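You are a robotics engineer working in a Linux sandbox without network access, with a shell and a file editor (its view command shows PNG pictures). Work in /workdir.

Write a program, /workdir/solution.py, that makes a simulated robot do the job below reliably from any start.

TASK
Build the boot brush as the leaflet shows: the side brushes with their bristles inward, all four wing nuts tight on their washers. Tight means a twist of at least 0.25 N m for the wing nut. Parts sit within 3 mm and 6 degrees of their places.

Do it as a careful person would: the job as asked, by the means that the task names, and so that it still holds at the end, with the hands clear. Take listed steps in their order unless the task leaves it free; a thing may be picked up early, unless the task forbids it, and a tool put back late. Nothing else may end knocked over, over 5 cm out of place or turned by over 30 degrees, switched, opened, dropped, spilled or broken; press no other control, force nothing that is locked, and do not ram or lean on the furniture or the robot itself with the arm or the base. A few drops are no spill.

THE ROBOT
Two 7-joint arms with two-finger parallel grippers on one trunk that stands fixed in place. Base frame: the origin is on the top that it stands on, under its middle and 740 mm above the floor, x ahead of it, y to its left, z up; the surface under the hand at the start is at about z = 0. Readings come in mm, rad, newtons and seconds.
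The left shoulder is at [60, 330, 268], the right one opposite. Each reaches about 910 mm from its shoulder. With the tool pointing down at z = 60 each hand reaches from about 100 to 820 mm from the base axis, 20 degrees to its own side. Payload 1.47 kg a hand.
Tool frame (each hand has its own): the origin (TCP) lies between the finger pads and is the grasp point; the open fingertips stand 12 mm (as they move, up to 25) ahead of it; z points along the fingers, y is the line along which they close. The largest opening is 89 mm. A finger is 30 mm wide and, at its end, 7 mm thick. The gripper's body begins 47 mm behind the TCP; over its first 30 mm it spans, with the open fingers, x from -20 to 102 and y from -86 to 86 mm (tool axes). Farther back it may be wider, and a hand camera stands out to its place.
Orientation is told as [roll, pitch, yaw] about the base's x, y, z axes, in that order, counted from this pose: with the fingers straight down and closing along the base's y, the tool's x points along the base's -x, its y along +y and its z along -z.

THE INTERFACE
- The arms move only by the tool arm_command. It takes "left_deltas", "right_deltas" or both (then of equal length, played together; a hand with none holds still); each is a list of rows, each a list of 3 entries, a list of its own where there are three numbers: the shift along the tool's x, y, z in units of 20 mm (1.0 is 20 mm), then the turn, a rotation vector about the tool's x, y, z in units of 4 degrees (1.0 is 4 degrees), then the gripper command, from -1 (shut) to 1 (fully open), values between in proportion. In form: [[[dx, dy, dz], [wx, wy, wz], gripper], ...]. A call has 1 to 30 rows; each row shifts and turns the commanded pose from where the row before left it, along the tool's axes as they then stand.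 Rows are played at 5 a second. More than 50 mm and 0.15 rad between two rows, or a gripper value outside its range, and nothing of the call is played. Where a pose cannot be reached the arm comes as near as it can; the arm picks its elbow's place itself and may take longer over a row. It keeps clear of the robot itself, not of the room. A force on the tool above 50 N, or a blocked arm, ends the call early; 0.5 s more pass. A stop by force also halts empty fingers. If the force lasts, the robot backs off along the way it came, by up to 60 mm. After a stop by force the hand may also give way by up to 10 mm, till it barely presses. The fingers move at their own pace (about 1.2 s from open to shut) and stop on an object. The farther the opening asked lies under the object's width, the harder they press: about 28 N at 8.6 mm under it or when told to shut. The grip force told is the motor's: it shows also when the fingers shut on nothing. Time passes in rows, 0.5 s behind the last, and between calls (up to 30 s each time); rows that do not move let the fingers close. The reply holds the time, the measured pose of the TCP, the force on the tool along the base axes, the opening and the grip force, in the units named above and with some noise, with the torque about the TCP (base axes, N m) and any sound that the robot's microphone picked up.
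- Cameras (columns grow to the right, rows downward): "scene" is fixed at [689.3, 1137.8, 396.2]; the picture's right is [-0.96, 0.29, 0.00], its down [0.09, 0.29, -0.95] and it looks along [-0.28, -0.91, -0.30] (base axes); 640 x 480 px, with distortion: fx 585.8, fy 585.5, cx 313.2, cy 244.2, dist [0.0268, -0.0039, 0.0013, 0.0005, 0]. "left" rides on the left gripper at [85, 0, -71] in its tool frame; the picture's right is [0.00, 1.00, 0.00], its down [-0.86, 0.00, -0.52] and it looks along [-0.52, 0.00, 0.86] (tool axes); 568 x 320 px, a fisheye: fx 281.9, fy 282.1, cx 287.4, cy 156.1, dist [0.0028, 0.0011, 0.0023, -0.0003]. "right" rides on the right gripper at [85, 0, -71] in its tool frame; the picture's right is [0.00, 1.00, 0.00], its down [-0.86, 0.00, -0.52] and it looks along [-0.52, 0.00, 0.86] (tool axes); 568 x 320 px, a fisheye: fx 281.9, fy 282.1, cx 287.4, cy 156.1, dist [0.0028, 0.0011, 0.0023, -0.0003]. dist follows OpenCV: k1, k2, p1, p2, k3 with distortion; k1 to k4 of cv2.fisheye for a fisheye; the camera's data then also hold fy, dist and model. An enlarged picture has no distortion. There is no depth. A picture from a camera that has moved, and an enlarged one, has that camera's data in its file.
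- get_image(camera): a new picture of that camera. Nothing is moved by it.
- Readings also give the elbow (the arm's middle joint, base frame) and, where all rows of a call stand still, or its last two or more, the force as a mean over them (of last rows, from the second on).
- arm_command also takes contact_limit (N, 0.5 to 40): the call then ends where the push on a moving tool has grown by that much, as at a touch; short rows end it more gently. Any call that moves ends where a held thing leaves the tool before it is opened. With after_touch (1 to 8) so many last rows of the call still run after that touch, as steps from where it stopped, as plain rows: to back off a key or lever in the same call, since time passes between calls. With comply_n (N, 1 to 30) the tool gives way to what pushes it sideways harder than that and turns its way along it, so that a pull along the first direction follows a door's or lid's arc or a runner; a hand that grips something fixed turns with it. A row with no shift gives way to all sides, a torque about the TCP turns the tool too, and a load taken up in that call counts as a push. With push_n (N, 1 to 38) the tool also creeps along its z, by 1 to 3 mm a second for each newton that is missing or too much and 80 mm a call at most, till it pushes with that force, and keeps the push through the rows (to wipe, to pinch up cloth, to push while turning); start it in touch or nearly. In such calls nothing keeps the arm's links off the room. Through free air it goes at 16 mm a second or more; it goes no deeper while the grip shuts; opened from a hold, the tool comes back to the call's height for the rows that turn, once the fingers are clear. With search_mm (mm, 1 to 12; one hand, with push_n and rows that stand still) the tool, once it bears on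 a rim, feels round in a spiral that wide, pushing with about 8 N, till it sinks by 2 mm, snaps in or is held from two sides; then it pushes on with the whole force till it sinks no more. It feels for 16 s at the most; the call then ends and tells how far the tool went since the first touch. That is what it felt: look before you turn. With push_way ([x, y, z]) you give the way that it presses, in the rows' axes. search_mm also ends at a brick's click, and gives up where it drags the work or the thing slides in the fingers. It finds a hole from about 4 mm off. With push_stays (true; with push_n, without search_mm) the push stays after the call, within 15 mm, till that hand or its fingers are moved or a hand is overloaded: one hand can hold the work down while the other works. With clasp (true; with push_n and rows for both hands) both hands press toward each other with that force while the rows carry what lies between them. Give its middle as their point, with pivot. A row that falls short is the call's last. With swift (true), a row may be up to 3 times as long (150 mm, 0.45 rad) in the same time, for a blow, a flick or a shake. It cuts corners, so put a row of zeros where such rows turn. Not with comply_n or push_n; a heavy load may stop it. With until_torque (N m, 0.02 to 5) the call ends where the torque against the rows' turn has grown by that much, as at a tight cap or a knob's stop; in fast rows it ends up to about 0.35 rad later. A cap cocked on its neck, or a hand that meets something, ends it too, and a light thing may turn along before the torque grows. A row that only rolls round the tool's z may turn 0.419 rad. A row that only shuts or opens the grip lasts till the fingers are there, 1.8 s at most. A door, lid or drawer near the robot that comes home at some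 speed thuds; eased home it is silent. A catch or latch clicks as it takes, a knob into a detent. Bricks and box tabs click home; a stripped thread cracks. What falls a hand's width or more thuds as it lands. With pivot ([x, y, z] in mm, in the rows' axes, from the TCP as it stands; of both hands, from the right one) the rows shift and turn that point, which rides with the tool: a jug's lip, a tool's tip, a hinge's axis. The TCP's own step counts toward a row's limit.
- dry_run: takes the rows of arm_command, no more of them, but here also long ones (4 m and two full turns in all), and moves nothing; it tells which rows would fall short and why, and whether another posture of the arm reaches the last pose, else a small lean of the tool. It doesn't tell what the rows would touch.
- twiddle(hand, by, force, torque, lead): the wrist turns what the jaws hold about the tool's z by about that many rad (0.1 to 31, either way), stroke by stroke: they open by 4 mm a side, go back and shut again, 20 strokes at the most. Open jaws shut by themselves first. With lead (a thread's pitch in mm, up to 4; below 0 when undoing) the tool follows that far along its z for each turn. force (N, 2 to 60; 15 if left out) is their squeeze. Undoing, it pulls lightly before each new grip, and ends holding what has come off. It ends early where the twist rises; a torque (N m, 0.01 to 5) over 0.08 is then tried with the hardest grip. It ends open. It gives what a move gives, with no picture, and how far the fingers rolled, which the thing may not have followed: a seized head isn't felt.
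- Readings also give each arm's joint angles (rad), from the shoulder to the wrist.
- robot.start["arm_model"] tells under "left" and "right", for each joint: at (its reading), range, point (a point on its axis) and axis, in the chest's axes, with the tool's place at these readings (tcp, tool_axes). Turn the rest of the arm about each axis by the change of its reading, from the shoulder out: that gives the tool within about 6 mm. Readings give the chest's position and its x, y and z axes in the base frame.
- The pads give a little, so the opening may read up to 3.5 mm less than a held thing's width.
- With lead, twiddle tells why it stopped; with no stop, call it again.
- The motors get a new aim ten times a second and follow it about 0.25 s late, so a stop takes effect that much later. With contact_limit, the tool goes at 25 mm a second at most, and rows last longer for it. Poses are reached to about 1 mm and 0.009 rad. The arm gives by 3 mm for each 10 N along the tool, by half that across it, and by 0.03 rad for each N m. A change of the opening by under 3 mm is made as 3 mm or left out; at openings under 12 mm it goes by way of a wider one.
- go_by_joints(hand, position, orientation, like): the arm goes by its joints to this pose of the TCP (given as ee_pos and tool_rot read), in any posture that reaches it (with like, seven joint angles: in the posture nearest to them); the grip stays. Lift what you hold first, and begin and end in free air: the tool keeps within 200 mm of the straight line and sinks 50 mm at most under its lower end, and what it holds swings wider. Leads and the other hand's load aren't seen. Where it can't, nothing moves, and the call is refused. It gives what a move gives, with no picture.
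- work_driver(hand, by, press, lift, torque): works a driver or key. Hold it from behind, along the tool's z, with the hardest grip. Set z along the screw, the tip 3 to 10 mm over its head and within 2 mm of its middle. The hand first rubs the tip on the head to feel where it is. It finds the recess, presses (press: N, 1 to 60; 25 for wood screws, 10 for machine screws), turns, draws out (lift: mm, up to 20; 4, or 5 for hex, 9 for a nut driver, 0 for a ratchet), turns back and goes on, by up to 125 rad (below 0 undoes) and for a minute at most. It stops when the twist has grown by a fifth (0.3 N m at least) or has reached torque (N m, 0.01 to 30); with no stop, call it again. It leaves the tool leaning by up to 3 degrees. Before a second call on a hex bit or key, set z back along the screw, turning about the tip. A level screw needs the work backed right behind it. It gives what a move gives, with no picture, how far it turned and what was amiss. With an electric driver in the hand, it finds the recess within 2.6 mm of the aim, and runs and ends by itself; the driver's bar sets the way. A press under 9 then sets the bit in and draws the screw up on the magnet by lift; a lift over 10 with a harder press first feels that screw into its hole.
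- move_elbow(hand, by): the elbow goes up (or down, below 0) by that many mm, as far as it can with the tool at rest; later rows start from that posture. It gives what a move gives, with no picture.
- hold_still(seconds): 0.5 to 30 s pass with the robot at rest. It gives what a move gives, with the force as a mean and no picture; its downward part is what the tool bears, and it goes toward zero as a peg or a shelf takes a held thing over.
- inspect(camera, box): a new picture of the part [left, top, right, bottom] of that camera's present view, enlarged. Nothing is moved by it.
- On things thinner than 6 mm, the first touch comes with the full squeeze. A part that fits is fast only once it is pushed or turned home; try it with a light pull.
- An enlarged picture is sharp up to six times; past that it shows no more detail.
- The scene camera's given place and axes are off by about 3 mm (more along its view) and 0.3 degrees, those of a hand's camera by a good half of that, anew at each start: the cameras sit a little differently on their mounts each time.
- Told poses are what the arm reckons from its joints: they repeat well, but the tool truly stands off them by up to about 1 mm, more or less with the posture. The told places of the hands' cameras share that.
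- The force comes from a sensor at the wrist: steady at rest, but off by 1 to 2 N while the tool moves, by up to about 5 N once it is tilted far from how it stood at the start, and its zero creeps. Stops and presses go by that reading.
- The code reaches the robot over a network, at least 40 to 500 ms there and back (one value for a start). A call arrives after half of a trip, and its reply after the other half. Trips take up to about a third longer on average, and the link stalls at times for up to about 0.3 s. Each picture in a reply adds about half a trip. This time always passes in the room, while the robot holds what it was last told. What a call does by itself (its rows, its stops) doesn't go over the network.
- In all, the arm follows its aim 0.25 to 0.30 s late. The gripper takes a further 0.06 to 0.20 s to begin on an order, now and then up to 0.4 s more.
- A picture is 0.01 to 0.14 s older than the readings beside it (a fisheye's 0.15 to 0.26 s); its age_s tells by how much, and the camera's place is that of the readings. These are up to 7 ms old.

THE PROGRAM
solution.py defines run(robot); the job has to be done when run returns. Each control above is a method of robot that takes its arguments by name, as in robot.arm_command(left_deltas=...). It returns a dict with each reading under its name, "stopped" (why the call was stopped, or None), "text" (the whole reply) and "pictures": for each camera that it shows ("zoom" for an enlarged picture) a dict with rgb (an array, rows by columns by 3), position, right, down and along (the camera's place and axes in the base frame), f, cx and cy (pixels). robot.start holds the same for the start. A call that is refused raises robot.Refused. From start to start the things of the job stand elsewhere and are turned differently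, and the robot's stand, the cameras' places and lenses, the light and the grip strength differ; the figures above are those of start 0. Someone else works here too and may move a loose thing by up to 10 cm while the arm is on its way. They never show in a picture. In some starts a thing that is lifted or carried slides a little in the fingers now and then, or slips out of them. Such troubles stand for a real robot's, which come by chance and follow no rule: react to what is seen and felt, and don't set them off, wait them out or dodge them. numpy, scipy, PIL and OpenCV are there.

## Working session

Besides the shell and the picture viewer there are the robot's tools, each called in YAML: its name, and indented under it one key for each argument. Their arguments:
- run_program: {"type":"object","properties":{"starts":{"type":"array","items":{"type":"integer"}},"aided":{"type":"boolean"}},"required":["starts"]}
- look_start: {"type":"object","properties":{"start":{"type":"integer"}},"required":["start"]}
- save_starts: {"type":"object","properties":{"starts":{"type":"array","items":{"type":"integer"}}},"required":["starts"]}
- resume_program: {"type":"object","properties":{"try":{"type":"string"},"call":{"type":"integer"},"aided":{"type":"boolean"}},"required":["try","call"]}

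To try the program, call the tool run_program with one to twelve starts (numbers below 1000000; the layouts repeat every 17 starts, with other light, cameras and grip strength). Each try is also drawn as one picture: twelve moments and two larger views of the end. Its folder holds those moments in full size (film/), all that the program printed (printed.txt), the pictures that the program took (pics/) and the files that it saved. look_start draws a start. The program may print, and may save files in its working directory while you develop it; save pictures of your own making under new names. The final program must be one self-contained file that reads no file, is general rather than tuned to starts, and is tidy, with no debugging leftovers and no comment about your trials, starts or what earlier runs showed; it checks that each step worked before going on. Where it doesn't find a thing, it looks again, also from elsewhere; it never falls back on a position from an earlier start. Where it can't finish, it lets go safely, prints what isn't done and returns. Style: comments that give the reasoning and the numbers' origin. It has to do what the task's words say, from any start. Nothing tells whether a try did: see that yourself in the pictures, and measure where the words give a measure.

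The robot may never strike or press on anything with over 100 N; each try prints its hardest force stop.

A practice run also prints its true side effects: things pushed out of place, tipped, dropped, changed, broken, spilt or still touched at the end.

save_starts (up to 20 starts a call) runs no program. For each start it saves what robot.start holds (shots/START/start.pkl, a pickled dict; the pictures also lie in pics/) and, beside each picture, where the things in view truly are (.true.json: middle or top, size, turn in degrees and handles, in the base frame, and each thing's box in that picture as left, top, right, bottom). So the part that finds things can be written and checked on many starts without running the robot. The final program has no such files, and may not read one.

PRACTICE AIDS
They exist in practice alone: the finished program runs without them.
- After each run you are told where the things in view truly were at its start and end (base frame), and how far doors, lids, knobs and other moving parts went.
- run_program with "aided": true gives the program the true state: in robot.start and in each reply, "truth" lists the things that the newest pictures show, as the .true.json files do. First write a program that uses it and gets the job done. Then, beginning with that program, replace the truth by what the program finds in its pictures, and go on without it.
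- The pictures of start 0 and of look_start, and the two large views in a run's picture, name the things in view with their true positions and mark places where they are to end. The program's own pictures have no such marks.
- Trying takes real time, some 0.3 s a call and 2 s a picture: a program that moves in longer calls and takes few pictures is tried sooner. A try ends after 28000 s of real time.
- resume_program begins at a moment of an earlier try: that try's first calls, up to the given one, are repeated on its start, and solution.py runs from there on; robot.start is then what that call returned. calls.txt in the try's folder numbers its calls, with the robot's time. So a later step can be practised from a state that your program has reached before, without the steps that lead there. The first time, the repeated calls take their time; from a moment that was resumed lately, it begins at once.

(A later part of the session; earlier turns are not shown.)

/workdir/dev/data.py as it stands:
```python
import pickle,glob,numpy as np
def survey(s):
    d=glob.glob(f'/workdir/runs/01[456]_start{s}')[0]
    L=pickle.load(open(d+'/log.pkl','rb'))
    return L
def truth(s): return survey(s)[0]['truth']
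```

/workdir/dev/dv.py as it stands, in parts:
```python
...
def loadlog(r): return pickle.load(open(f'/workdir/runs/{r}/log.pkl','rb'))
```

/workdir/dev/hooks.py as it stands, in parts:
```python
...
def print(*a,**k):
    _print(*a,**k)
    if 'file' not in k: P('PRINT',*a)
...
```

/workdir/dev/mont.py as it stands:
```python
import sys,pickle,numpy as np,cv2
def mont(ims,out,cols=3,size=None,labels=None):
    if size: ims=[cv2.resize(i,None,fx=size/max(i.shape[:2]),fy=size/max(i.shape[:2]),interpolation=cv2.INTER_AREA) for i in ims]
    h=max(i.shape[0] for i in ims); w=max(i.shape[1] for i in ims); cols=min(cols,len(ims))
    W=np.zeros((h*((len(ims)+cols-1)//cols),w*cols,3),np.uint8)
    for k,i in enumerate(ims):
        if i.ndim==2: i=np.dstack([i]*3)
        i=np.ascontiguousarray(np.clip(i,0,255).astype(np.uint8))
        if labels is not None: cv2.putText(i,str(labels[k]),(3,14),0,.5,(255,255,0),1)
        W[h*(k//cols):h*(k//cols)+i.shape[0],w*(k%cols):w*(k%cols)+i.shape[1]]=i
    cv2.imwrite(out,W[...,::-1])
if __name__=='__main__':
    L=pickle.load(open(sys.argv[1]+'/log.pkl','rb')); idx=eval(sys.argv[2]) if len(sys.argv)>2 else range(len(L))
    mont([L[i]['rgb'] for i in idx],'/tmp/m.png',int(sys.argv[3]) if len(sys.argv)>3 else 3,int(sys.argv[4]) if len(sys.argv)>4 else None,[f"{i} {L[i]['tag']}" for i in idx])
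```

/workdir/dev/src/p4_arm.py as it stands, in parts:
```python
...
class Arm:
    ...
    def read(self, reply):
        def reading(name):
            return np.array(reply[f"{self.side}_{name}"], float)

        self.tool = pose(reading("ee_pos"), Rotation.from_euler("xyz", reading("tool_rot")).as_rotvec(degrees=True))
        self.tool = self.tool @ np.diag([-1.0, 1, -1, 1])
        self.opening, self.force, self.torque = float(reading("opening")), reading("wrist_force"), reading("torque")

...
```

run_program:
  starts: [18,19]

```text
start 18: the program ran to its end; ended at 1798 s after 917 calls; force stops 0; side effects: none; picture: runs/020_start18/film.png
truly, at the start (base frame, mm): boot brush base middle [407.0, 230.0, 66.0], turned -135.0 degrees; sole brush middle [471.0, 441.0, 22.0], turned -131.0 degrees; mud scraper middle [558.0, 473.0, 20.0], turned -133.0 degrees; side brush middle [706.0, 322.0, 25.0], turned 51.0 degrees; sole brush middle [247.0, 106.0, 22.0], turned -131.0 degrees; mud scraper middle [189.0, 68.0, 20.0], turned -139.0 degrees; side brush middle [303.0, -79.0, 25.0], turned 48.0 degrees; green spacer middle [606.0, 211.0, 18.0], turned -127.0 degrees; thick washer middle [589.0, 574.0, 4.0], turned -113.0 degrees; green spacer middle [533.0, 343.0, 18.0], turned -123.0 degrees; thick washer middle [609.0, 502.0, 4.0], turned -117.0 degrees; green spacer middle [313.0, 34.0, 18.0], turned -146.0 degrees; thick washer middle [99.0, 114.0, 4.0], turned -155.0 degrees; green spacer middle [248.0, -17.0, 18.0], turned -131.0 degrees; thick washer middle [130.0, 58.0, 4.0], turned -146.0 degrees; wing nut middle [685.0, 491.0, 11.0], turned -153.0 degrees
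truly, at the end (base frame, mm): boot brush base middle [407.0, 230.0, 66.0], turned -135.0 degrees; sole brush middle [432.0, 255.0, 44.0], turned -135.0 degrees; mud scraper middle [478.0, 300.0, 42.0], turned -135.0 degrees; side brush middle [462.0, 174.0, 83.0], turned 45.0 degrees; sole brush middle [381.0, 205.0, 44.0], turned -135.0 degrees; mud scraper middle [336.0, 159.0, 42.0], turned -135.0 degrees; side brush middle [351.0, 285.0, 83.0], turned -135.0 degrees; green spacer middle [539.0, 232.0, 40.0], turned 174.0 degrees; thick washer middle [539.0, 231.0, 112.0], turned -174.0 degrees; green spacer middle [408.0, 362.0, 40.0], turned -79.0 degrees; thick washer middle [408.0, 363.0, 112.0], turned -103.0 degrees; green spacer middle [404.0, 98.0, 40.0], turned -150.0 degrees; thick washer middle [274.0, 229.0, 112.0], turned -109.0 degrees; green spacer middle [274.0, 228.0, 40.0], turned -111.0 degrees; thick washer middle [405.0, 97.0, 112.0], turned -101.0 degrees; wing nut middle [409.0, 362.0, 127.0], turned -80.0 degrees

start 19: the program ran to its end; ended at 712 s after 512 calls; force stops 0; side effects: none; picture: runs/020_start19/film.png
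truly, at the start (base frame, mm): boot brush base middle [386.0, 257.0, 66.0], turned -142.0 degrees; sole brush middle [507.0, 426.0, 22.0], turned -133.0 degrees; mud scraper middle [573.0, 465.0, 20.0], turned -133.0 degrees; side brush middle [717.0, 356.0, 25.0], turned 43.0 degrees; sole brush middle [242.0, 111.0, 22.0], turned -143.0 degrees; mud scraper middle [160.0, 83.0, 20.0], turned -132.0 degrees; side brush middle [332.0, -87.0, 25.0], turned 41.0 degrees; green spacer middle [562.0, 184.0, 18.0], turned -131.0 degrees; thick washer middle [460.0, 540.0, 4.0], turned -100.0 degrees; green spacer middle [622.0, 347.0, 18.0], turned -156.0 degrees; thick washer middle [584.0, 537.0, 4.0], turned -102.0 degrees; green spacer middle [434.0, 45.0, 18.0], turned -137.0 degrees; thick washer middle [55.0, 90.0, 4.0], turned -164.0 degrees; green spacer middle [282.0, -36.0, 18.0], turned -123.0 degrees; thick washer middle [149.0, 172.0, 4.0], turned -162.0 degrees; wing nut middle [669.0, 485.0, 11.0], turned -133.0 degrees
truly, at the end (base frame, mm): boot brush base middle [386.0, 257.0, 66.0], turned -142.0 degrees; sole brush middle [415.0, 279.0, 44.0], turned -141.0 degrees; mud scraper middle [465.0, 319.0, 42.0], turned -142.0 degrees; side brush middle [339.0, 317.0, 83.0], turned -142.0 degrees; sole brush middle [358.0, 235.0, 44.0], turned -142.0 degrees; mud scraper middle [307.0, 194.0, 42.0], turned -142.0 degrees; side brush middle [434.0, 197.0, 83.0], turned 38.0 degrees; green spacer middle [518.0, 243.0, 40.0], turned -153.0 degrees; thick washer middle [460.0, 540.0, 4.0], turned -100.0 degrees; green spacer middle [403.0, 388.0, 40.0], turned -95.0 degrees; thick washer middle [584.0, 537.0, 4.0], turned -102.0 degrees; green spacer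 middle [369.0, 125.0, 40.0], turned -162.0 degrees; thick washer middle [55.0, 90.0, 4.0], turned -164.0 degrees; green spacer middle [254.0, 270.0, 40.0], turned -117.0 degrees; thick washer middle [149.0, 172.0, 4.0], turned -162.0 degrees; wing nut middle [669.0, 485.0, 11.0], turned -133.0 degrees
Trying again: the fingers did not close on the washer.
Trying again: the fingers did not close on the washer.
Trying again: the fingers did not close on the washer.
Trying again: the fingers did not close on the washer.
Trying again: the fingers did not close on the washer.
Trying again: the fingers did not close on the washer.
Trying again: the fingers did not close on the washer.
Trying again: the fingers did not close on the washer.
Trying again: the fingers did not close on the washer.
Trying again: the fingers did not close on the washer.
Trying again: the fingers did not close on the washer.
Trying again: the fingers did not close on the washer.
Not finished: 4 washer not fitted.
```

```bash
cd /workdir; ls runs | tail -3; grep -n "=====\|PRINT\|END" runs/020_start18/trace.txt | cut -c1-170; grep -n "=====\|END" runs/020_start19/trace.txt | cut -c1-170 | tail -14 | head -5
```

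```text
019_start19
020_start18
020_start19
4:[56 106s] ===== sole brush right pick [247. 106.  29.] wind 252 tilt -0 worth 9.9 g [ 0.    0.   29.34] seat [-36.   0.] wind 256 worth 9.9
26:[83 160s] ===== sole brush left pick [472. 442.  29.] wind 124 tilt 0 worth 10.0 g [ 0.    0.   29.34] seat [36.  0.] wind 147 worth 1.5
49:[114 213s] ===== scraper left pick [188.  67.  43.] wind 195 tilt 10 worth 10.0 g [ 0.    0.   43.09] seat [-100.    0.] wind 167 worth 10.0
71:[143 265s] ===== scraper left pick [558. 473.  43.] wind 121 tilt 10 worth 10.0 g [ 0.    0.   43.09] seat [100.   0.] wind 139 worth 10.0
94:[174 319s] ===== spacer left pick [607. 212.  49.] wind 213 tilt -0 worth 10.0 g [ 0.   0.  49.3] seat [ 95. -92.] wind 147 worth 2.7
116:[205 376s] ===== spacer left pick [314.  35.  49.] wind 179 tilt 0 worth 10.0 g [ 0.   0.  49.3] seat [-95. -92.] wind 169 worth 2.7
140:[238 436s] ===== spacer left pick [533. 344.  49.] wind 181 tilt 0 worth 10.0 g [ 0.   0.  49.3] seat [95. 92.] wind 220 worth 2.7
165:[272 496s] ===== spacer left pick [247. -17.  49.] wind 179 tilt 0 worth 10.0 g [ 0.   0.  49.3] seat [-95.  92.] wind 161 worth 2.7
190:[305 558s] ===== side brush left pick [720. 338.  37.] wind 231 tilt -0 worth 10.0 g [22.   14.5  37.16] seat [  0. -92.] wind 244 worth 10.0
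239:[359 653s] ===== side brush left pick [317. -64.  37.] wind 285 tilt 0 worth 9.8 g [22.   14.5  37.16] seat [ 0. 92.] wind 58 worth 9.6
285:[414 749s] ===== washer left pick [ 99. 115.  28.] wind 185 tilt -0 worth 10.0 g [ 0.    0.   27.75] seat [-95.  92.] wind 176 worth 10.0
310:[446 805s] ===== washer left pick [609. 503.  28.] wind 178 tilt -0 worth 10.0 g [ 0.    0.   27.75] seat [95. 92.] wind 205 worth 10.0
332:[476 858s] ===== washer left pick [130.  58.  28.] wind 181 tilt -0 worth 10.0 g [ 0.    0.   27.75] seat [-95. -92.] wind 184 worth 10.0
356:[508 914s] ===== washer left pick [588. 574.  28.] wind 185 tilt -0 worth 10.0 g [ 0.    0.   27.75] seat [ 95. -92.] wind 162 worth 10.0
378:[538 969s] ===== wing nut left pick [704. 438.  28.] wind 237 tilt -0 worth 10.0 g [ 0.   0.  27.8] seat [ 95. -92.] wind 325 worth 7.1
427:[628 1162s] ===== wing nut left pick [174. -10.  28.] wind 132 tilt -0 worth 10.0 g [ 0.   0.  27.8] seat [-95.  92.] wind 325 worth 6.3
476:[718 1364s] ===== wing nut left pick [684. 490.  28.] wind 193 tilt -0 worth 10.0 g [ 0.   0.  27.8] seat [95. 92.] wind 325 worth 6.4
542:[825 1588s] ===== wing nut left pick [189. -73.  28.] wind 168 tilt -0 worth 10.0 g [ 0.   0.  27.8] seat [-95. -92.] wind 325 worth 6.0
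593:[917 1798s] END 2028.9408731460571 25.040569297
215:[335 478s] ===== side brush left pick [700. 340.  37.] wind 42 tilt 0 worth 9.3 g [-22.    14.5   37.16] seat [ 0. 92.] wind 218 worth 10.0
250:[375 538s] ===== washer left pick [147. 173.  28.] wind 181 tilt -0 worth 10.0 g [ 0.    0.   27.75] seat [-95.  92.] wind 161 worth 10.0
254:[387 556s] ===== washer left pick [148. 172.  28.] wind 181 tilt 0 worth 10.0 g [ 0.    0.   27.75] seat [-95.  92.] wind 161 worth 10.0
258:[398 569s] ===== washer left pick [148. 172.  28.] wind 181 tilt 0 worth 10.0 g [ 0.    0.   27.75] seat [-95.  92.] wind 161 worth 10.0
262:[408 582s] ===== washer left pick [148. 172.  28.] wind 181 tilt 0 worth 10.0 g [ 0.    0.   27.75] seat [-95.  92.] wind 161 worth 10.0
```

View /workdir/runs/020_start18/film.png

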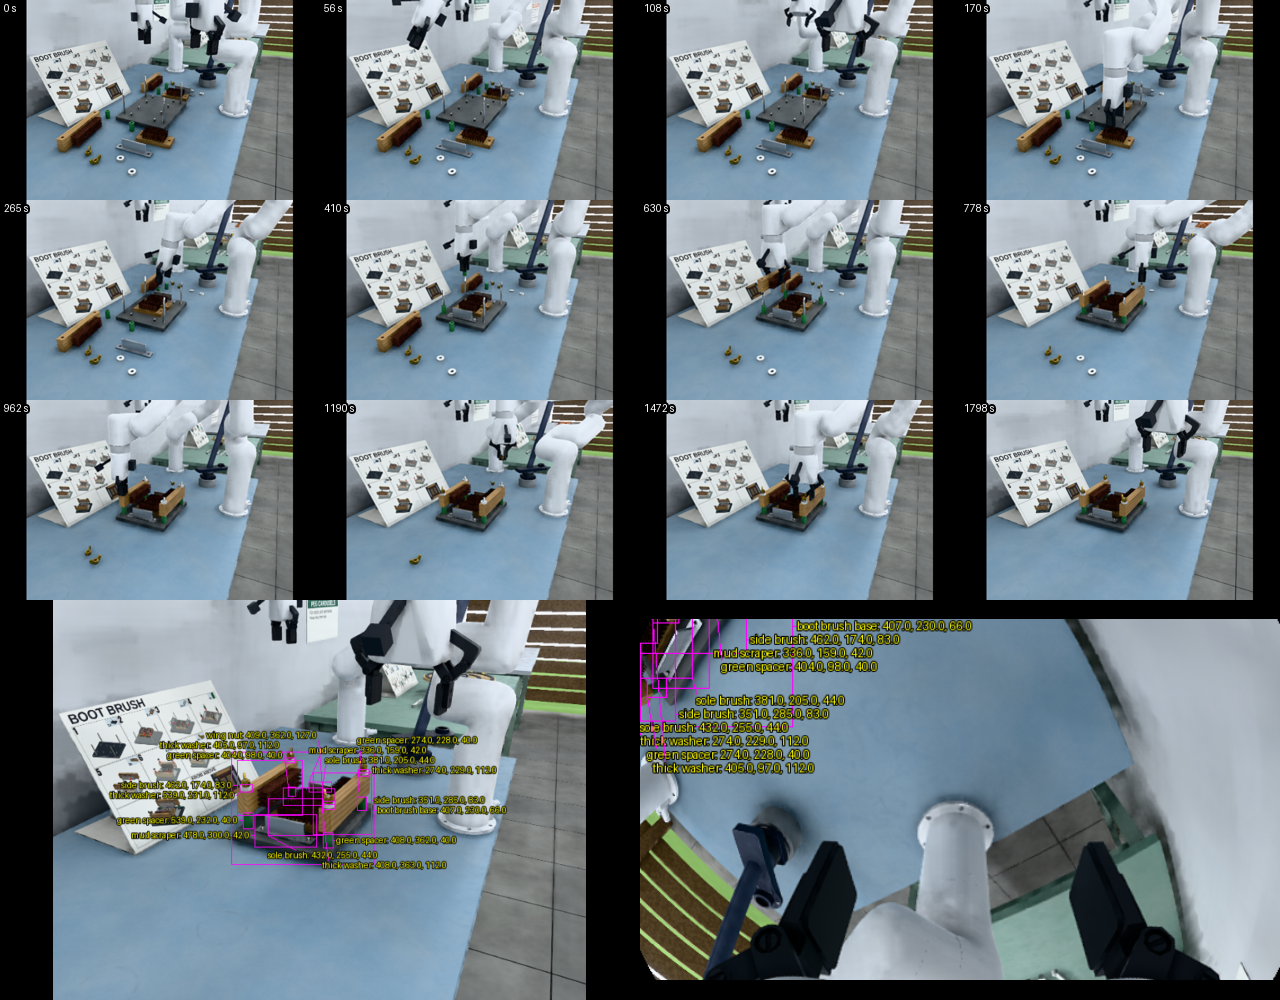

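```bash
cd /workdir && tail -1 runs/020_start19/trace.txt; sed -n 250,258p runs/020_start19/trace.txt | cut -c1-200; echo; sed -n 378,427p runs/020_start18/trace.txt | cut -c1-190; ls -l --time-style=full-iso runs/020_start1[89]/{solution.py,trace.txt}; ls runs/020_start18/pics | wc -l
```

```text
[512 712s] END 484.94631147384644 21.362756543
[375 538s] ===== washer left pick [147. 173.  28.] wind 181 tilt -0 worth 10.0 g [ 0.    0.   27.75] seat [-95.  92.] wind 161 worth 10.0
[380 548s]   settled [-0.09  0.16 -0.35] [ 0.17 -0.06  0.08]
[381 549s]   sink [75.  4.] False at [148.  172.3  97.9] e [-0.  0.  0.] [-0.  0.  0.] F [-0.5 -0.1  0.7] T [ 0.01 -0.06  0.01] op 36.0
[382 551s] PRINT Trying again: the fingers did not close on the washer.
[387 556s] ===== washer left pick [148. 172.  28.] wind 181 tilt 0 worth 10.0 g [ 0.    0.   27.75] seat [-95.  92.] wind 161 worth 10.0
[391 561s]   settled [ 0.34  0.42 -0.05] [-0.11 -0.11  0.08]
[392 562s]   sink [75.  4.] False at [147.7 171.7  97.8] e [0. 0. 0.] [-0. -0. -0.] F [ 0.2 -0.1  0.5] T [0.02 0.05 0.01] op 36.3
[393 564s] PRINT Trying again: the fingers did not close on the washer.
[398 569s] ===== washer left pick [148. 172.  28.] wind 181 tilt 0 worth 10.0 g [ 0.    0.   27.75] seat [-95.  92.] wind 161 worth 10.0

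[538 969s] ===== wing nut left pick [704. 438.  28.] wind 237 tilt -0 worth 10.0 g [ 0.   0.  27.8] seat [ 95. -92.] wind 325 worth 7.1
[543 981s]   settled [ 0.9   0.04 -0.4 ] [-0.    0.06  0.02]
[544 985s]   sink [75.  4.] False at [703.6 437.5  28.2] e [-0.02 -0.26 -0.27] [ 0.    0.18 -0.28] F [0.  0.3 0.8] T [-0.05 -0.01  0.  ] op 29.5
[546 987s]   fit held_part #75 wing nut [ 0.86 -0.46  0.  ] [-0.   -0.    0.27] 1.00 [0.94 0.82]
[547 990s]   taken [-1.37 -0.46 28.4 ] at [703.4 437.3  88.2] e [-0.28 -0.36 -0.27] [ 0.    0.18 -0.28] F [-0.1  0.1  0.3] T [-0.02 -0.03  0.  ] op 18.0
[549 994s]   fit held_part #76 wing nut [-0.05 -0.05  0.  ] [-0.   -0.    0.22] 0.98 [0.96 0.31]
[549 994s]   fit sight #76 base [-0.41 -1.21  0.  ] [ 0.    0.   -0.06] 1.00 [0.24 0.42]
[549 994s]   fit sight #76 stud [ 0.17 -0.29  0.  ] [ 0.  0. -0.] 1.00 [0.97 0.76]
[553 1001s]   settled [-0.27 -0.18  0.3 ] [-0.11  0.23 -0.16]
[554 1003s]     hold at [538.6 231.5 162.4] e [-0.51 -0.39  0.16] [-0.23  0.55 -0.43] F [-0.2  0.1  0. ] T [-0.02 -0.05  0.  ] op 18.0
[554 1003s]   ease from
[555 1005s]     hold at [538.6 231.5 162.4] e [-0.52 -0.39 -1.04] [-0.23  0.55 -0.43] F [-0.2  0.2 -0.2] T [-0.03 -0.05  0.  ] op 18.0
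[556 1006s]     hold at [538.5 231.5 160.8] e [-0.46 -0.48 -0.64] [ 0.28  0.2  -0.43] F [-0.2  0.   0.1] T [ 0.   -0.06  0.  ] op 18.0
[557 1008s]     hold at [538.7 231.8 159.7] e [-0.36 -0.11 -0.71] [ 0.28  0.2  -0.43] F [-0.1 -0.1  0.2] T [ 0.01 -0.04  0.  ] op 18.0
[558 1009s]     hold at [538.7 231.6 158.6] e [-0.45 -0.23 -0.75] [ 0.17  0.21 -0.43] F [ 0.5 -0.1  0.3] T [-0.03 -0.04  0.  ] op 18.0
[559 1011s]     hold at [538.9 231.5 157.4] e [-0.51 -0.25 -0.66] [ 0.17  0.21 -0.43] F [ 0.8 -0.5  0.4] T [-0.04 -0.02  0.  ] op 18.0
[560 1013s]     hold at [538.8 231.5 156.3] e [-0.16 -0.4  -0.64] [ 0.28  0.2  -0.38] F [0.1 0.  0.1] T [-0.06 -0.06  0.  ] op 18.0
[561 1014s]     hold at [539.  231.4 155.2] e [-0.3  -0.36 -0.71] [ 0.28  0.2  -0.38] F [-0.1  0.4  0. ] T [-0.08 -0.06  0.  ] op 18.0
[561 1014s]   ease 6.7 True
[562 1016s]   sink [0.8 8. ] False at [539.4 231.6 153.8] e [-0.42  0.07 -0.12] [ 0.28  0.2  -0.38] F [0.1 0.  0.3] T [ 0.   -0.01  0.  ] op 18.0
[563 1018s]    stop: stopped in row 5 (left hand): the force on the tool changed by as much as was asked; the commanded pose now lies on the row's line, as far along as the tool got []
[563 1018s]   sink [3.9 3.  0.8] True at [539.4 231.1 151.7] e [0. 0. 0.] [0. 0. 0.] F [0.1 0.3 0.5] T [-0.06  0.    0.  ] op 18.0
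[565 1023s]   turn 280 45 at [539.4 231.9 150.7] e [-2.24  1.47 -1.17] [-0.17 -0.34 -0.06] F [1.6 3.8 2.6] T [ 0.04 -0.08  0.04] op 18.0
[569 1031s]   regrip at [538.9 231.6 149.7] e [-0.05 -2.53  0.63] [0.11 0.17 0.25] F [-2.3  2.9  1.1] T [0.05 0.05 0.01] op 18.0
[570 1034s]   turn 180 45 at [538.5 231.7 149.2] e [-0.32  2.1   0.5 ] [ 0.   -0.23  0.17] F [-2.1  3.   1. ] T [-0.14 -0.04  0.04] op 18.0
[574 1042s]   regrip at [539.  231.8 149.4] e [ 0.19 -2.66  0.9 ] [0.17 0.23 0.13] F [-2.3  3.1  1.5] T [0.04 0.07 0.01] op 18.0
[575 1044s]   turn 180 45 at [538.3 231.1 148.8] e [0.22 1.69 0.88] [-0.11 -0.    0.28] F [-4.6  3.3  2.3] T [-0.06  0.03  0.04] op 18.0
[579 1053s]   regrip at [538.8 231.5 149.2] e [ 0.11 -2.32  0.89] [ 0.17  0.17 -0.09] F [-2.5  3.6  1.2] T [-0.04  0.07  0.01] op 18.0
[580 1056s]   turn 180 45 at [538.6 231.7 148.4] e [-0.11  2.23  1.06] [ 0.23 -0.29 -0.06] F [-2.   2.7  1.3] T [-0.06  0.    0.04] op 18.0
[584 1064s]   regrip at [538.9 231.5 148.2] e [ 0.18 -2.09  1.29] [0.23 0.12 0.25] F [-2.3  2.7  1.1] T [0.09 0.04 0.01] op 18.0
[585 1066s]   turn 180 45 at [538.5 231.6 147.5] e [0.02 2.37 1.37] [ 0.11 -0.11  0.05] F [-2.   2.3  1.6] T [-0.05 -0.01  0.03] op 18.0
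[589 1074s]   regrip at [539.  231.6 147.8] e [ 0.38 -2.27  1.63] [0.29 0.   0.14] F [-2.4  2.4  1.4] T [0.06 0.04 0.  ] op 18.0
[590 1077s]   turn 180 45 at [538.8 231.5 147. ] e [-0.12  1.97  1.8 ] [ 0.   -0.11  0.05] F [-1.   2.6  1.4] T [-0.02  0.05  0.02] op 18.0
[594 1085s]   regrip at [538.  231.  147.4] e [-0.93 -2.6   1.76] [ 0.17 -0.   -0.04] F [-4.4  3.2  2.3] T [0.04 0.05 0.01] op 18.0
[595 1088s]   turn 180 45 at [539.4 232.1 146.8] e [-1.09  1.86  1.74] [ 0.11 -0.52 -0.17] F [0.5 2.8 0.7] T [-0.01  0.02  0.03] op 18.0
[599 1096s]   regrip at [539.1 231.7 146.8] e [ 0.28 -2.83  1.97] [ 0.29 -0.17  0.02] F [-2.7  4.2  2.4] T [ 0.03  0.05 -0.02] op 18.0
[600 1099s]   turn 180 45 at [538.3 231.6 145.9] e [0.01 1.8  2.24] [ 0.17 -0.29 -0.12] F [-2.8  2.   2.1] T [ 0.   -0.06  0.04] op 18.0
[604 1107s]   regrip at [538.5 231.3 145.5] e [-0.79 -2.8   2.79] [0.4  0.12 0.36] F [-2.1  2.   1. ] T [0.07 0.04 0.02] op 18.0
[605 1110s]   turn 180 45 at [538.9 231.8 144.7] e [-0.95  1.66  2.97] [ 0.17 -0.34  0.06] F [2.1 2.5 0.4] T [ 0.01 -0.06  0.04] op 18.0
[609 1118s]   regrip at [538.7 231.6 144.7] e [ 0.15 -3.16  3.11] [ 0.17 -0.17  0.08] F [-2.9  3.7  2.1] T [0.04 0.09 0.01] op 18.0
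[610 1125s]   turn 180 45 at [538.7 231.7 144.2] e [-0.12  1.47  2.98] [ 0.06 -0.4   0.34] F [1.5 2.5 0.5] T [-0.03 -0.02  0.03] op 18.0
[614 1133s]   regrip at [539.3 231.7 145.6] e [ 0.41 -3.08  1.7 ] [0.17 0.11 0.14] F [-3.1  4.   1.7] T [-0.03  0.04  0.  ] op 18.0
[615 1140s]   turn 180 45 at [538.2 231.6 145. ] e [0.06 1.49 1.68] [0.23 0.   0.17] F [-2.5  1.9  0.5] T [-0.11 -0.05  0.04] op 18.0
[619 1148s]   regrip at [538.5 231.3 144.2] e [ 0.26 -2.96  1.74] [ 0.17 -0.17  0.08] F [-3.   3.9  1.4] T [-0.02  0.03  0.01] op 18.0
[620 1154s]    stop: stopped in row 25 (left hand): the torque grew by the amount asked; the commanded pose is now the measured one []
[620 1154s]   turn 180 81 at [538.5 231.3 144. ] e [ 0. -0.  0.] [-0. -0. -0.] F [-0.4  0.3  0.8] T [-0.01  0.07 -0.25] op 16.8
[621 1155s]   turn 4 79 at [538.5 231.4 144. ] e [ 0.04  0.11 -0.01] [ 0.    0.11 -1.19] F [ 0.5 -0.3  0.6] T [-0.15  0.13  0.23] op 16.8
[622 1156s]   turn 2 76 at [538.5 231.4 144. ] e [ 0.11  0.15 -0.02] [-0.11  0.11 -1.02] F [0.1 0.4 0.9] T [ 0.08 -0.03  0.41] op 16.8
[626 1162s]   fit confirm #77 wing nut [1.38 0.31 0.85] [-0.1   0.11 -4.65] 0.50 [0.61 0.43]
[628 1162s] ===== wing nut left pick [174. -10.  28.] wind 132 tilt -0 worth 10.0 g [ 0.   0.  27.8] seat [-95.  92.] wind 325 worth 6.3
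-rw-r--r-- 1 agent agent 67680 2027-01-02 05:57:47.726843172 +0000 runs/020_start18/solution.py
-rw-r--r-- 1 agent agent 69331 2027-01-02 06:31:37.260832139 +0000 runs/020_start18/trace.txt
-rw-r--r-- 1 agent agent 67680 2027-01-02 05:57:47.816490416 +0000 runs/020_start19/solution.py
-rw-r--r-- 1 agent agent 32933 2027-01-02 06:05:53.344767019 +0000 runs/020_start19/trace.txt
188
```

```bash
cd /workdir && python3 - <<'E'
exec(open('/workdir/dev/dv.py').read())
L=loadlog('020_start19'); print([(i,e['tag'],e['call']) for i,e in enumerate(L) if 370<e['call']<400])
E
sed -n 375,387p runs/020_start19/calls.txt | cut -c1-250
```

```text
[(55, 'confirm', 373), (56, 'take', 377), (57, 'take', 389)]
375 539.4 s dry_run
376 544.1 s arm_command
377 544.2 s inspect
378 546.0 s arm_command
379 547.1 s arm_command
380 548.1 s arm_command
381 549.2 s arm_command
382 550.9 s arm_command
383 551.9 s arm_command
384 553.8 s arm_command
385 555.8 s arm_command
386 556.3 s dry_run
387 556.4 s dry_run
```

```bash
cd /workdir && sed -n 190,238p runs/020_start18/trace.txt | cut -c1-165 | sed 's/  */ /g'; cat > /tmp/x.py <<'E'

def run(robot):
    print(robot.start['text'][:900])
    r=robot.arm_command(left_deltas=[[[0,0,0.25],[0,0,0],-0.19]]*15+[[[0,0,0],[0,0,0],-0.19]],contact_limit=4); print(r['text'], r['stopped'])
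    r=robot.dry_run(left_deltas=[[[0,0,0.25],[0,0,0],-0.19]]*14); print(r['text'])
    r=robot.arm_command(left_deltas=[[[0,0,0.25],[0,0,0],-0.19]]*10); print(r['text'], r['stopped'])
E
cp /tmp/x.py solution.py
```

```text
[305 558s] ===== side brush left pick [720. 338. 37.] wind 231 tilt -0 worth 10.0 g [22. 14.5 37.16] seat [ 0. -92.] wind 244 worth 10.0
[310 570s] settled [ 0.22 -0.19 -0.04] [-0.11 -0.23 0.08]
[311 574s] sink [75. 4.] False at [719.4 338.2 37.7] e [ 0.03 -0.63 -0.04] [-0.11 -0.19 0.2 ] F [-0.1 -0.2 -0.3] T [ 0.02 -0.01 0. ] op 66.7
[313 577s] fit held_part #49 side brush [-0.28 -0.87 0. ] [ 0. -0. 0.61] 1.00 [0.95 0.84]
[314 580s] taken [-22.66 15.37 38.11] at [720.5 338.3 97.8] e [ 0.79 0.17 -0.14] [-0. 0.33 0.08] F [-0.2 0. -2.6] T [ 0.04 -0.05 -0.01] op 54.7
[316 583s] fit held_part #50 side brush [-0.06 -0.52 0. ] [ 0. -0. 0.59] 0.95 [0.97 0.27]
[316 583s] fit held_part #50 side brush [0.03 0.76 1.33] [-0. -0.16 -0.09] 1.00 [0.97 0.46]
[316 583s] fit sight #50 base [0.27 0.64 0. ] [ 0. -0. -0.19] 0.99 [0.64 0.87]
[320 590s] settled [ 0.29 -0.1 -0.29] [-0.11 -0.23 0.2 ]
[321 592s] hold at [476.2 192.2 172.6] e [0.36 0.15 0.39] [ 0.21 -0.03 0.2 ] F [-0.4 0.1 -2.9] T [ 0.01 -0.1 0. ] op 54.7
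[321 592s] ease from
[322 593s] hold at [476.4 192.3 171.5] e [0.58 0.22 0.28] [ 0.32 -0.03 0.2 ] F [-0.2 0. -2.6] T [ 0.03 -0.06 0. ] op 54.7
[323 595s] hold at [476.3 192.2 169.9] e [0.42 0.17 0.77] [ 0.32 -0.03 0.2 ] F [-0.5 -0.1 -2.5] T [ 0.06 -0.12 0. ] op 54.7
[324 596s] hold at [476.4 192.2 169.3] e [0.54 0.22 0.29] [ 0.32 -0.03 0.2 ] F [-0.2 0. -2.2] T [ 0.03 -0.06 -0.01] op 54.7
[325 598s] hold at [476.3 192.2 168.4] e [0.45 0.1 0.2 ] [ 0.32 -0.03 0.18] F [-0.4 -0.1 -2.4] T [ 0.04 -0.09 -0.01] op 54.7
[326 600s] hold at [476.4 192.1 167.9] e [ 0.49 0.21 -0.35] [ 0.21 -0.32 0.22] F [-0.6 0.4 -0.6] T [-0.08 -0.05 -0.02] op 54.7
[327 601s] hold at [476.3 192.1 167. ] e [0.4 0.23 0.05] [ 0.09 -0.6 0.13] F [-0.6 0.1 0.8] T [-0.22 0.09 -0.01] op 54.7
[328 603s] hold at [476.3 192.1 167. ] e [ 0.44 0.26 -0.04] [ 0.09 -0.6 0.11] F [-0.6 0. 0.9] T [-0.24 0.09 0.01] op 54.7
[329 605s] hold at [476.3 192.1 167. ] e [ 0.49 0.28 -0.1 ] [ 0.09 -0.6 0.13] F [-0.6 -0.1 0.9] T [-0.23 0.09 0. ] op 54.7
[330 606s] hold at [476.3 192.1 167. ] e [ 0.56 0.28 -0.16] [ 0.09 -0.6 0.13] F [-0.6 -0.1 0.8] T [-0.23 0.08 0. ] op 54.7
[331 608s] hold at [476.3 192.1 167. ] e [ 0.63 0.28 -0.26] [ 0.09 -0.6 0.13] F [-0.7 -0.1 0.9] T [-0.23 0.07 -0.01] op 54.7
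[332 610s] hold at [476.3 192.1 167. ] e [ 0.72 0.29 -0.32] [ 0.09 -0.6 0.11] F [-0.6 0. 0.9] T [-0.25 0.08 0. ] op 54.7
[333 611s] hold at [476.3 192.1 166.9] e [ 0.77 0.31 -0.28] [ 0.09 -0.6 0.11] F [-0.6 0. 0.9] T [-0.23 0.08 0. ] op 54.7
[333 611s] ease 7.3 False
[335 613s] fit held_part #51 side brush [ 0.03 1.52 -0. ] [-0. 0. -0.71] 1.00 [0.97 0.49]
[335 613s] fit held_part #51 side brush [ 0.09 1.04 -0.89] [-0. -0.04 -0.57] 1.00 [0.97 0.5 ]
[335 613s] fit sight #51 base [0.61 0.17 0. ] [ 0. -0. -0.22] 0.99 [0.65 0.88]
[339 620s] settled [-0.68 -0.24 -0.01] [-0. -0. -0.1]
[340 622s] hold at [476.8 190.7 170.3] e [0.31 0.04 0.25] [-0. -0. -0.23] F [-0.9 0.4 -2.5] T [-0.03 -0.18 -0.01] op 54.7
[340 622s] ease from
[341 623s] hold at [477.1 190.9 168.3] e [0.67 0.11 1.05] [-0. -0. -0.23] F [-0.5 0.1 -2.5] T [ 0.01 -0.12 0. ] op 54.7
[342 625s] hold at [476.9 190.7 167.5] e [ 0.37 -0.01 0.65] [-0. -0. -0.21] F [-0.7 0. -2.7] T [ 0.02 -0.14 -0.01] op 54.7
[343 627s] hold at [477.3 190.7 165.9] e [0.69 0.16 1.05] [-0. -0. -0.21] F [-0.9 0.1 -2.3] T [ 0.02 -0.17 0. ] op 54.7
[344 628s] hold at [477.1 190.9 165.2] e [ 0.74 -0.18 0.61] [-0. -0. -0.2] F [-0.9 -0.1 -2.2] T [ 0.05 -0.17 -0.01] op 54.7
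[345 630s] hold at [476.9 189.8 163.8] e [-0.09 0.38 0.9 ] [-0. -0. -0.2] F [-0.4 -0.1 -2.3] T [ 0.04 -0.09 -0.01] op 54.7
[346 632s] hold at [476.8 190.1 163. ] e [ 0.05 -0.08 0.56] [-0. -0. -0.2] F [-0.2 0.1 -2.5] T [ 0.01 -0.07 -0.01] op 54.7
[346 632s] ease 7.0 True
[347 634s] stop: stopped in row 7 (left hand): the force on the tool changed by as much as was asked; the commanded pose now lies on the row's line, as far along 
[347 634s] sink [67. 8.] True at [477.5 189.8 142. ] e [-0. -0. 0.] [ 0. 0. -0.] F [ 0.2 -0.2 -3.1] T [ 0.18 -0.15 0.12] op 54.7
[347 634s] ease from
[348 636s] hold at [477.5 190. 142.1] e [ 0.06 -0.44 -1.3 ] [ 0.34 -0.23 0.51] F [-2.1 -0.4 1.3] T [ 0.36 -0.3 0.15] op 54.7
[349 638s] hold at [477.3 189.9 140.7] e [ 0.2 -0.44 0.04] [ 0.28 -0.11 0.32] F [ 2.2 3. -4.7] T [-0.14 0.15 0. ] op 54.7
[350 640s] hold at [477.3 190. 139.7] e [-0.74 -0.61 -0.17] [ 0.28 -0.23 0.34] F [ 0.3 0.4 -2.6] T [ 0.05 -0.07 0.01] op 54.7
[351 642s] hold at [477.5 189.9 137.6] e [-0.88 -0.61 0.73] [ 0.23 -0.4 0.43] F [-1.8 -2.2 -2. ] T [-0.07 0.03 0. ] op 54.7
[351 642s] ease 3 True
[352 645s] sink [41.6 8. ] False at [478.2 190.4 98.2] e [-0.02 -0.46 -1.45] [ 0.23 -0.92 0.43] F [-0.2 1.2 1.7] T [-0.24 0.21 -0.09] op 54.7
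[353 647s] stop: stopped in row 6 (left hand): the force on the tool changed by as much as was asked; the commanded pose now lies on the row's line, as far along 
[353 647s] sink [6.5 3. 0.8] True at [477.2 190.1 95.8] e [0. 0. 0.] [ 0. 0. -0.] F [-0.4 0.1 -2. ] T [ 0.01 -0.1 0. ] op 54.7
[357 653s] fit confirm #52 side brush [0.12 0.62 1.9 ] [ 0.19 -0.3 0.22] 0.94 [0.95 0.52]
```

resume_program:
  try: "020_start19"
  call: 380

```text
start 19: the program ran to its end; ended at 550 s after 3 calls; force stops 0; side effects: none; picture: runs/021_start19/film.png
truly, at the start (base frame, mm): boot brush base middle [386.0, 257.0, 66.0], turned -142.0 degrees; sole brush middle [507.0, 426.0, 22.0], turned -133.0 degrees; mud scraper middle [573.0, 465.0, 20.0], turned -133.0 degrees; side brush middle [717.0, 356.0, 25.0], turned 43.0 degrees; sole brush middle [242.0, 111.0, 22.0], turned -143.0 degrees; mud scraper middle [160.0, 83.0, 20.0], turned -132.0 degrees; side brush middle [332.0, -87.0, 25.0], turned 41.0 degrees; green spacer middle [562.0, 184.0, 18.0], turned -131.0 degrees; thick washer middle [460.0, 540.0, 4.0], turned -100.0 degrees; green spacer middle [622.0, 347.0, 18.0], turned -156.0 degrees; thick washer middle [584.0, 537.0, 4.0], turned -102.0 degrees; green spacer middle [434.0, 45.0, 18.0], turned -137.0 degrees; thick washer middle [55.0, 90.0, 4.0], turned -164.0 degrees; green spacer middle [282.0, -36.0, 18.0], turned -123.0 degrees; thick washer middle [149.0, 172.0, 4.0], turned -162.0 degrees; wing nut middle [669.0, 485.0, 11.0], turned -133.0 degrees
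truly, at the end (base frame, mm): boot brush base middle [386.0, 257.0, 66.0], turned -142.0 degrees; sole brush middle [415.0, 279.0, 44.0], turned -141.0 degrees; mud scraper middle [465.0, 319.0, 42.0], turned -142.0 degrees; side brush middle [339.0, 317.0, 83.0], turned -142.0 degrees; sole brush middle [358.0, 235.0, 44.0], turned -142.0 degrees; mud scraper middle [307.0, 194.0, 42.0], turned -142.0 degrees; side brush middle [434.0, 197.0, 83.0], turned 38.0 degrees; green spacer middle [518.0, 243.0, 40.0], turned -153.0 degrees; thick washer middle [460.0, 540.0, 4.0], turned -100.0 degrees; green spacer middle [403.0, 388.0, 40.0], turned -95.0 degrees; thick washer middle [584.0, 537.0, 4.0], turned -102.0 degrees; green spacer middle [369.0, 125.0, 40.0], turned -162.0 degrees; thick washer middle [55.0, 90.0, 4.0], turned -164.0 degrees; green spacer middle [254.0, 270.0, 40.0], turned -117.0 degrees; thick washer middle [149.0, 172.0, 4.0], turned -162.0 degrees; wing nut middle [669.0, 485.0, 11.0], turned -133.0 degrees
 [-119.0, 488.0, 446.1]
right_ee_pos: [302.7, -300.5, 349.7]
right_tool_rot: [0.0, -0.006, -2.965]
right_wrist_force: [-1.2, -0.8, 0.3]
right_torque: [0.14, -0.19, 0.0]
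right_opening: 88.7
right_gripper_force: 0.0
right_joint angles: [-0.41, -0.848, 0.309, 2.328, 0.229, 1.641, -0.363]
right_elbow: [-104.9, -241.0, 499.0]
left joints allow a turn about the tool's z of: [4.014, -0.349]
chest position: [-0.1, 0.1, 268.1]
chest axes: [[1.0, 0.0, 0.0], [0.0, 1.0, 0.0], [0.0, 0.0, 1.0]]
time_s: 549.2
left_ee_pos: [148.0, 172.3, 98.1]
left_tool_rot: [-0.004, -0.001, 2.093]
left_wrist_force: [-0.5, -0.1, 0.7]
left_torque: [0.01, -0.06, 0.01]
left_opening: 36.0
left_gripper_force: 0.0
left_joint angles: [0.792, -1.084, 0.412, 3.159, 0.41, 1.068, -0.262]
left_elbow: [-121.1, 484.0, 447.9]
left hand out of reach, approached as far as the arm can: row 2 (row 2: the arm would meet the robot's body; short by 5.0 mm and 0.0 rad)
right_ee_pos: [302.7, -300.5, 349.7]
right_tool_rot: [0.0, -0.006, -2.965]
right_wrist_force: [-1.2, -0.7, 0.4]
right_torque: [0.12, -0.19, -0.01]
right_opening: 88.7
right_gripper_force: 0.1
right_joint angles: [-0.41, -0.848, 0.309, 2.328, 0.229, 1.641, -0.363]
right_elbow: [-104.9, -241.0, 499.0]
left joints allow a turn about the tool's z of: [2.793, 0.0]
chest position: [-0.1, 0.1, 268.1]
chest axes: [[1.0, 0.0, 0.0], [0.0, 1.0, 0.0], [0.0, 0.0, 1.0]] None
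left hand would fall short: row 1, 2, 3, 4, 5, 6, 7, 8, 9, 10, 11, 12, 13, 14 (row 1: the arm would meet the robot's body; short by 5.0 mm and 0.0 rad; another posture of the arm reaches the last pose)
time_s: 550.2
left_ee_pos: [148.0, 172.3, 98.2]
left_tool_rot: [-0.004, 0.0, 2.093]
left_wrist_force: [-0.5, -0.1, 0.8]
left_torque: [0.01, -0.06, 0.01]
left_opening: 36.0
left_gripper_force: 0.1
left_joint angles: [0.792, -1.086, 0.41, 3.159, 0.41, 1.068, -0.262]
left_elbow: [-121.1, 483.9, 447.0]
left hand out of reach, approached as far as the arm can: row 1 (row 1: the arm would meet the robot's body; short by 5.0 mm and 0.0 rad)
right_ee_pos: [302.7, -300.5, 349.7]
right_tool_rot: [0.0, -0.006, -2.965]
right_wrist_force: [-1.1, -0.7, 0.3]
right_torque: [0.12, -0.17, -0.01]
right_opening: 88.7
right_gripper_force: 0.1
right_joint angles: [-0.41, -0.848, 0.309, 2.328, 0.229, 1.641, -0.363]
right_elbow: [-104.9, -241.0, 499.0]
left joints allow a turn about the tool's z of: [2.793, 0.0]
chest position: [-0.1, 0.1, 268.1]
chest axes: [[1.0, 0.0, 0.0], [0.0, 1.0, 0.0], [0.0, 0.0, 1.0]] None
```

```bash
cd /workdir && cat > solution.py <<'E'
def run(robot):
    def show(r): print([l[:200] for l in r['text'].split('\n') if not l.startswith(('right','chest','left_w','left_t','left_o','left_g','time'))])
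    rows=[[[0,0,0.25],[0,0,0],-0.19]]*15
    print(robot.dry_run(left_deltas=rows)['text']); print(robot.dry_run(left_deltas=[[[0,0,3.75],[0,0,0],-0.19]])['text'])
    for by in (40,40,40,-200):
        show(robot.move_elbow(hand='left',by=by)); print(robot.dry_run(left_deltas=rows)['text'])
E
```

```text
(no output)
```

resume_program:
  try: "020_start19"
  call: 380

```text
start 19: the program ran to its end; ended at 553 s after 10 calls; force stops 0; side effects: none; picture: runs/022_start19/film.png
truly, at the start (base frame, mm): boot brush base middle [386.0, 257.0, 66.0], turned -142.0 degrees; sole brush middle [507.0, 426.0, 22.0], turned -133.0 degrees; mud scraper middle [573.0, 465.0, 20.0], turned -133.0 degrees; side brush middle [717.0, 356.0, 25.0], turned 43.0 degrees; sole brush middle [242.0, 111.0, 22.0], turned -143.0 degrees; mud scraper middle [160.0, 83.0, 20.0], turned -132.0 degrees; side brush middle [332.0, -87.0, 25.0], turned 41.0 degrees; green spacer middle [562.0, 184.0, 18.0], turned -131.0 degrees; thick washer middle [460.0, 540.0, 4.0], turned -100.0 degrees; green spacer middle [622.0, 347.0, 18.0], turned -156.0 degrees; thick washer middle [584.0, 537.0, 4.0], turned -102.0 degrees; green spacer middle [434.0, 45.0, 18.0], turned -137.0 degrees; thick washer middle [55.0, 90.0, 4.0], turned -164.0 degrees; green spacer middle [282.0, -36.0, 18.0], turned -123.0 degrees; thick washer middle [149.0, 172.0, 4.0], turned -162.0 degrees; wing nut middle [669.0, 485.0, 11.0], turned -133.0 degrees
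truly, at the end (base frame, mm): boot brush base middle [386.0, 257.0, 66.0], turned -142.0 degrees; sole brush middle [415.0, 279.0, 44.0], turned -141.0 degrees; mud scraper middle [465.0, 319.0, 42.0], turned -142.0 degrees; side brush middle [339.0, 317.0, 83.0], turned -142.0 degrees; sole brush middle [358.0, 235.0, 44.0], turned -142.0 degrees; mud scraper middle [307.0, 194.0, 42.0], turned -142.0 degrees; side brush middle [434.0, 197.0, 83.0], turned 38.0 degrees; green spacer middle [518.0, 243.0, 40.0], turned -153.0 degrees; thick washer middle [460.0, 540.0, 4.0], turned -100.0 degrees; green spacer middle [403.0, 388.0, 40.0], turned -95.0 degrees; thick washer middle [584.0, 537.0, 4.0], turned -102.0 degrees; green spacer middle [369.0, 125.0, 40.0], turned -162.0 degrees; thick washer middle [55.0, 90.0, 4.0], turned -164.0 degrees; green spacer middle [254.0, 270.0, 40.0], turned -117.0 degrees; thick washer middle [149.0, 172.0, 4.0], turned -162.0 degrees; wing nut middle [669.0, 485.0, 11.0], turned -133.0 degrees
left hand would fall short: row 2, 3, 4, 5, 6, 7, 8, 9, 10, 11, 12, 13, 14, 15 (row 2: the arm would meet the robot's body; short by 5.0 mm and 0.0 rad; another posture of the arm reaches the last pose)
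left hand would fall short: row 1 (row 1: the arm would meet the robot's body; short by 70.0 mm and 0.0 rad; another posture of the arm reaches the last pose)
['left_ee_pos: [148.1, 172.4, 103.2]', 'left_joint angles: [0.864, -1.077, 0.293, 3.154, 0.291, 1.066, -0.187]', 'left_elbow: [-103.8, 498.0, 451.0]', 'left hand out of reach, approached as far as the arm can: row 1']
left hand would fall short: row 2, 3, 4, 5, 6, 7, 8, 9, 10, 11, 12, 13, 14, 15 (row 2: the arm would meet the robot's body; short by 5.0 mm and 0.0 rad; another posture of the arm reaches the last pose)
['left_ee_pos: [148.1, 172.4, 103.2]', 'left_joint angles: [0.864, -1.077, 0.295, 3.154, 0.293, 1.066, -0.187]', 'left_elbow: [-103.8, 498.0, 451.0]', 'left hand out of reach, approached as far as the arm can: row 1']
left hand would fall short: row 2, 3, 4, 5, 6, 7, 8, 9, 10, 11, 12, 13, 14, 15 (row 2: the arm would meet the robot's body; short by 5.0 mm and 0.0 rad; another posture of the arm reaches the last pose)
['left_ee_pos: [148.1, 172.4, 103.2]', 'left_joint angles: [0.864, -1.077, 0.295, 3.154, 0.293, 1.066, -0.187]', 'left_elbow: [-103.8, 498.0, 451.0]', 'left hand out of reach, approached as far as the arm can: row 1']
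left hand would fall short: row 2, 3, 4, 5, 6, 7, 8, 9, 10, 11, 12, 13, 14, 15 (row 2: the arm would meet the robot's body; short by 5.0 mm and 0.0 rad; another posture of the arm reaches the last pose)
['left_ee_pos: [148.1, 172.5, 103.2]', 'left_joint angles: [0.803, -1.094, 0.38, 3.15, 0.377, 1.087, -0.246]', 'left_elbow: [-118.9, 488.0, 446.2]', 'left hand out of reach, approached as far as the arm can: row 1']
left hand would fall short: row 2, 3, 4, 5, 6, 7, 8, 9, 10, 11, 12, 13, 14, 15 (row 2: the arm would meet the robot's body; short by 5.0 mm and 0.0 rad; another posture of the arm reaches the last pose)
```

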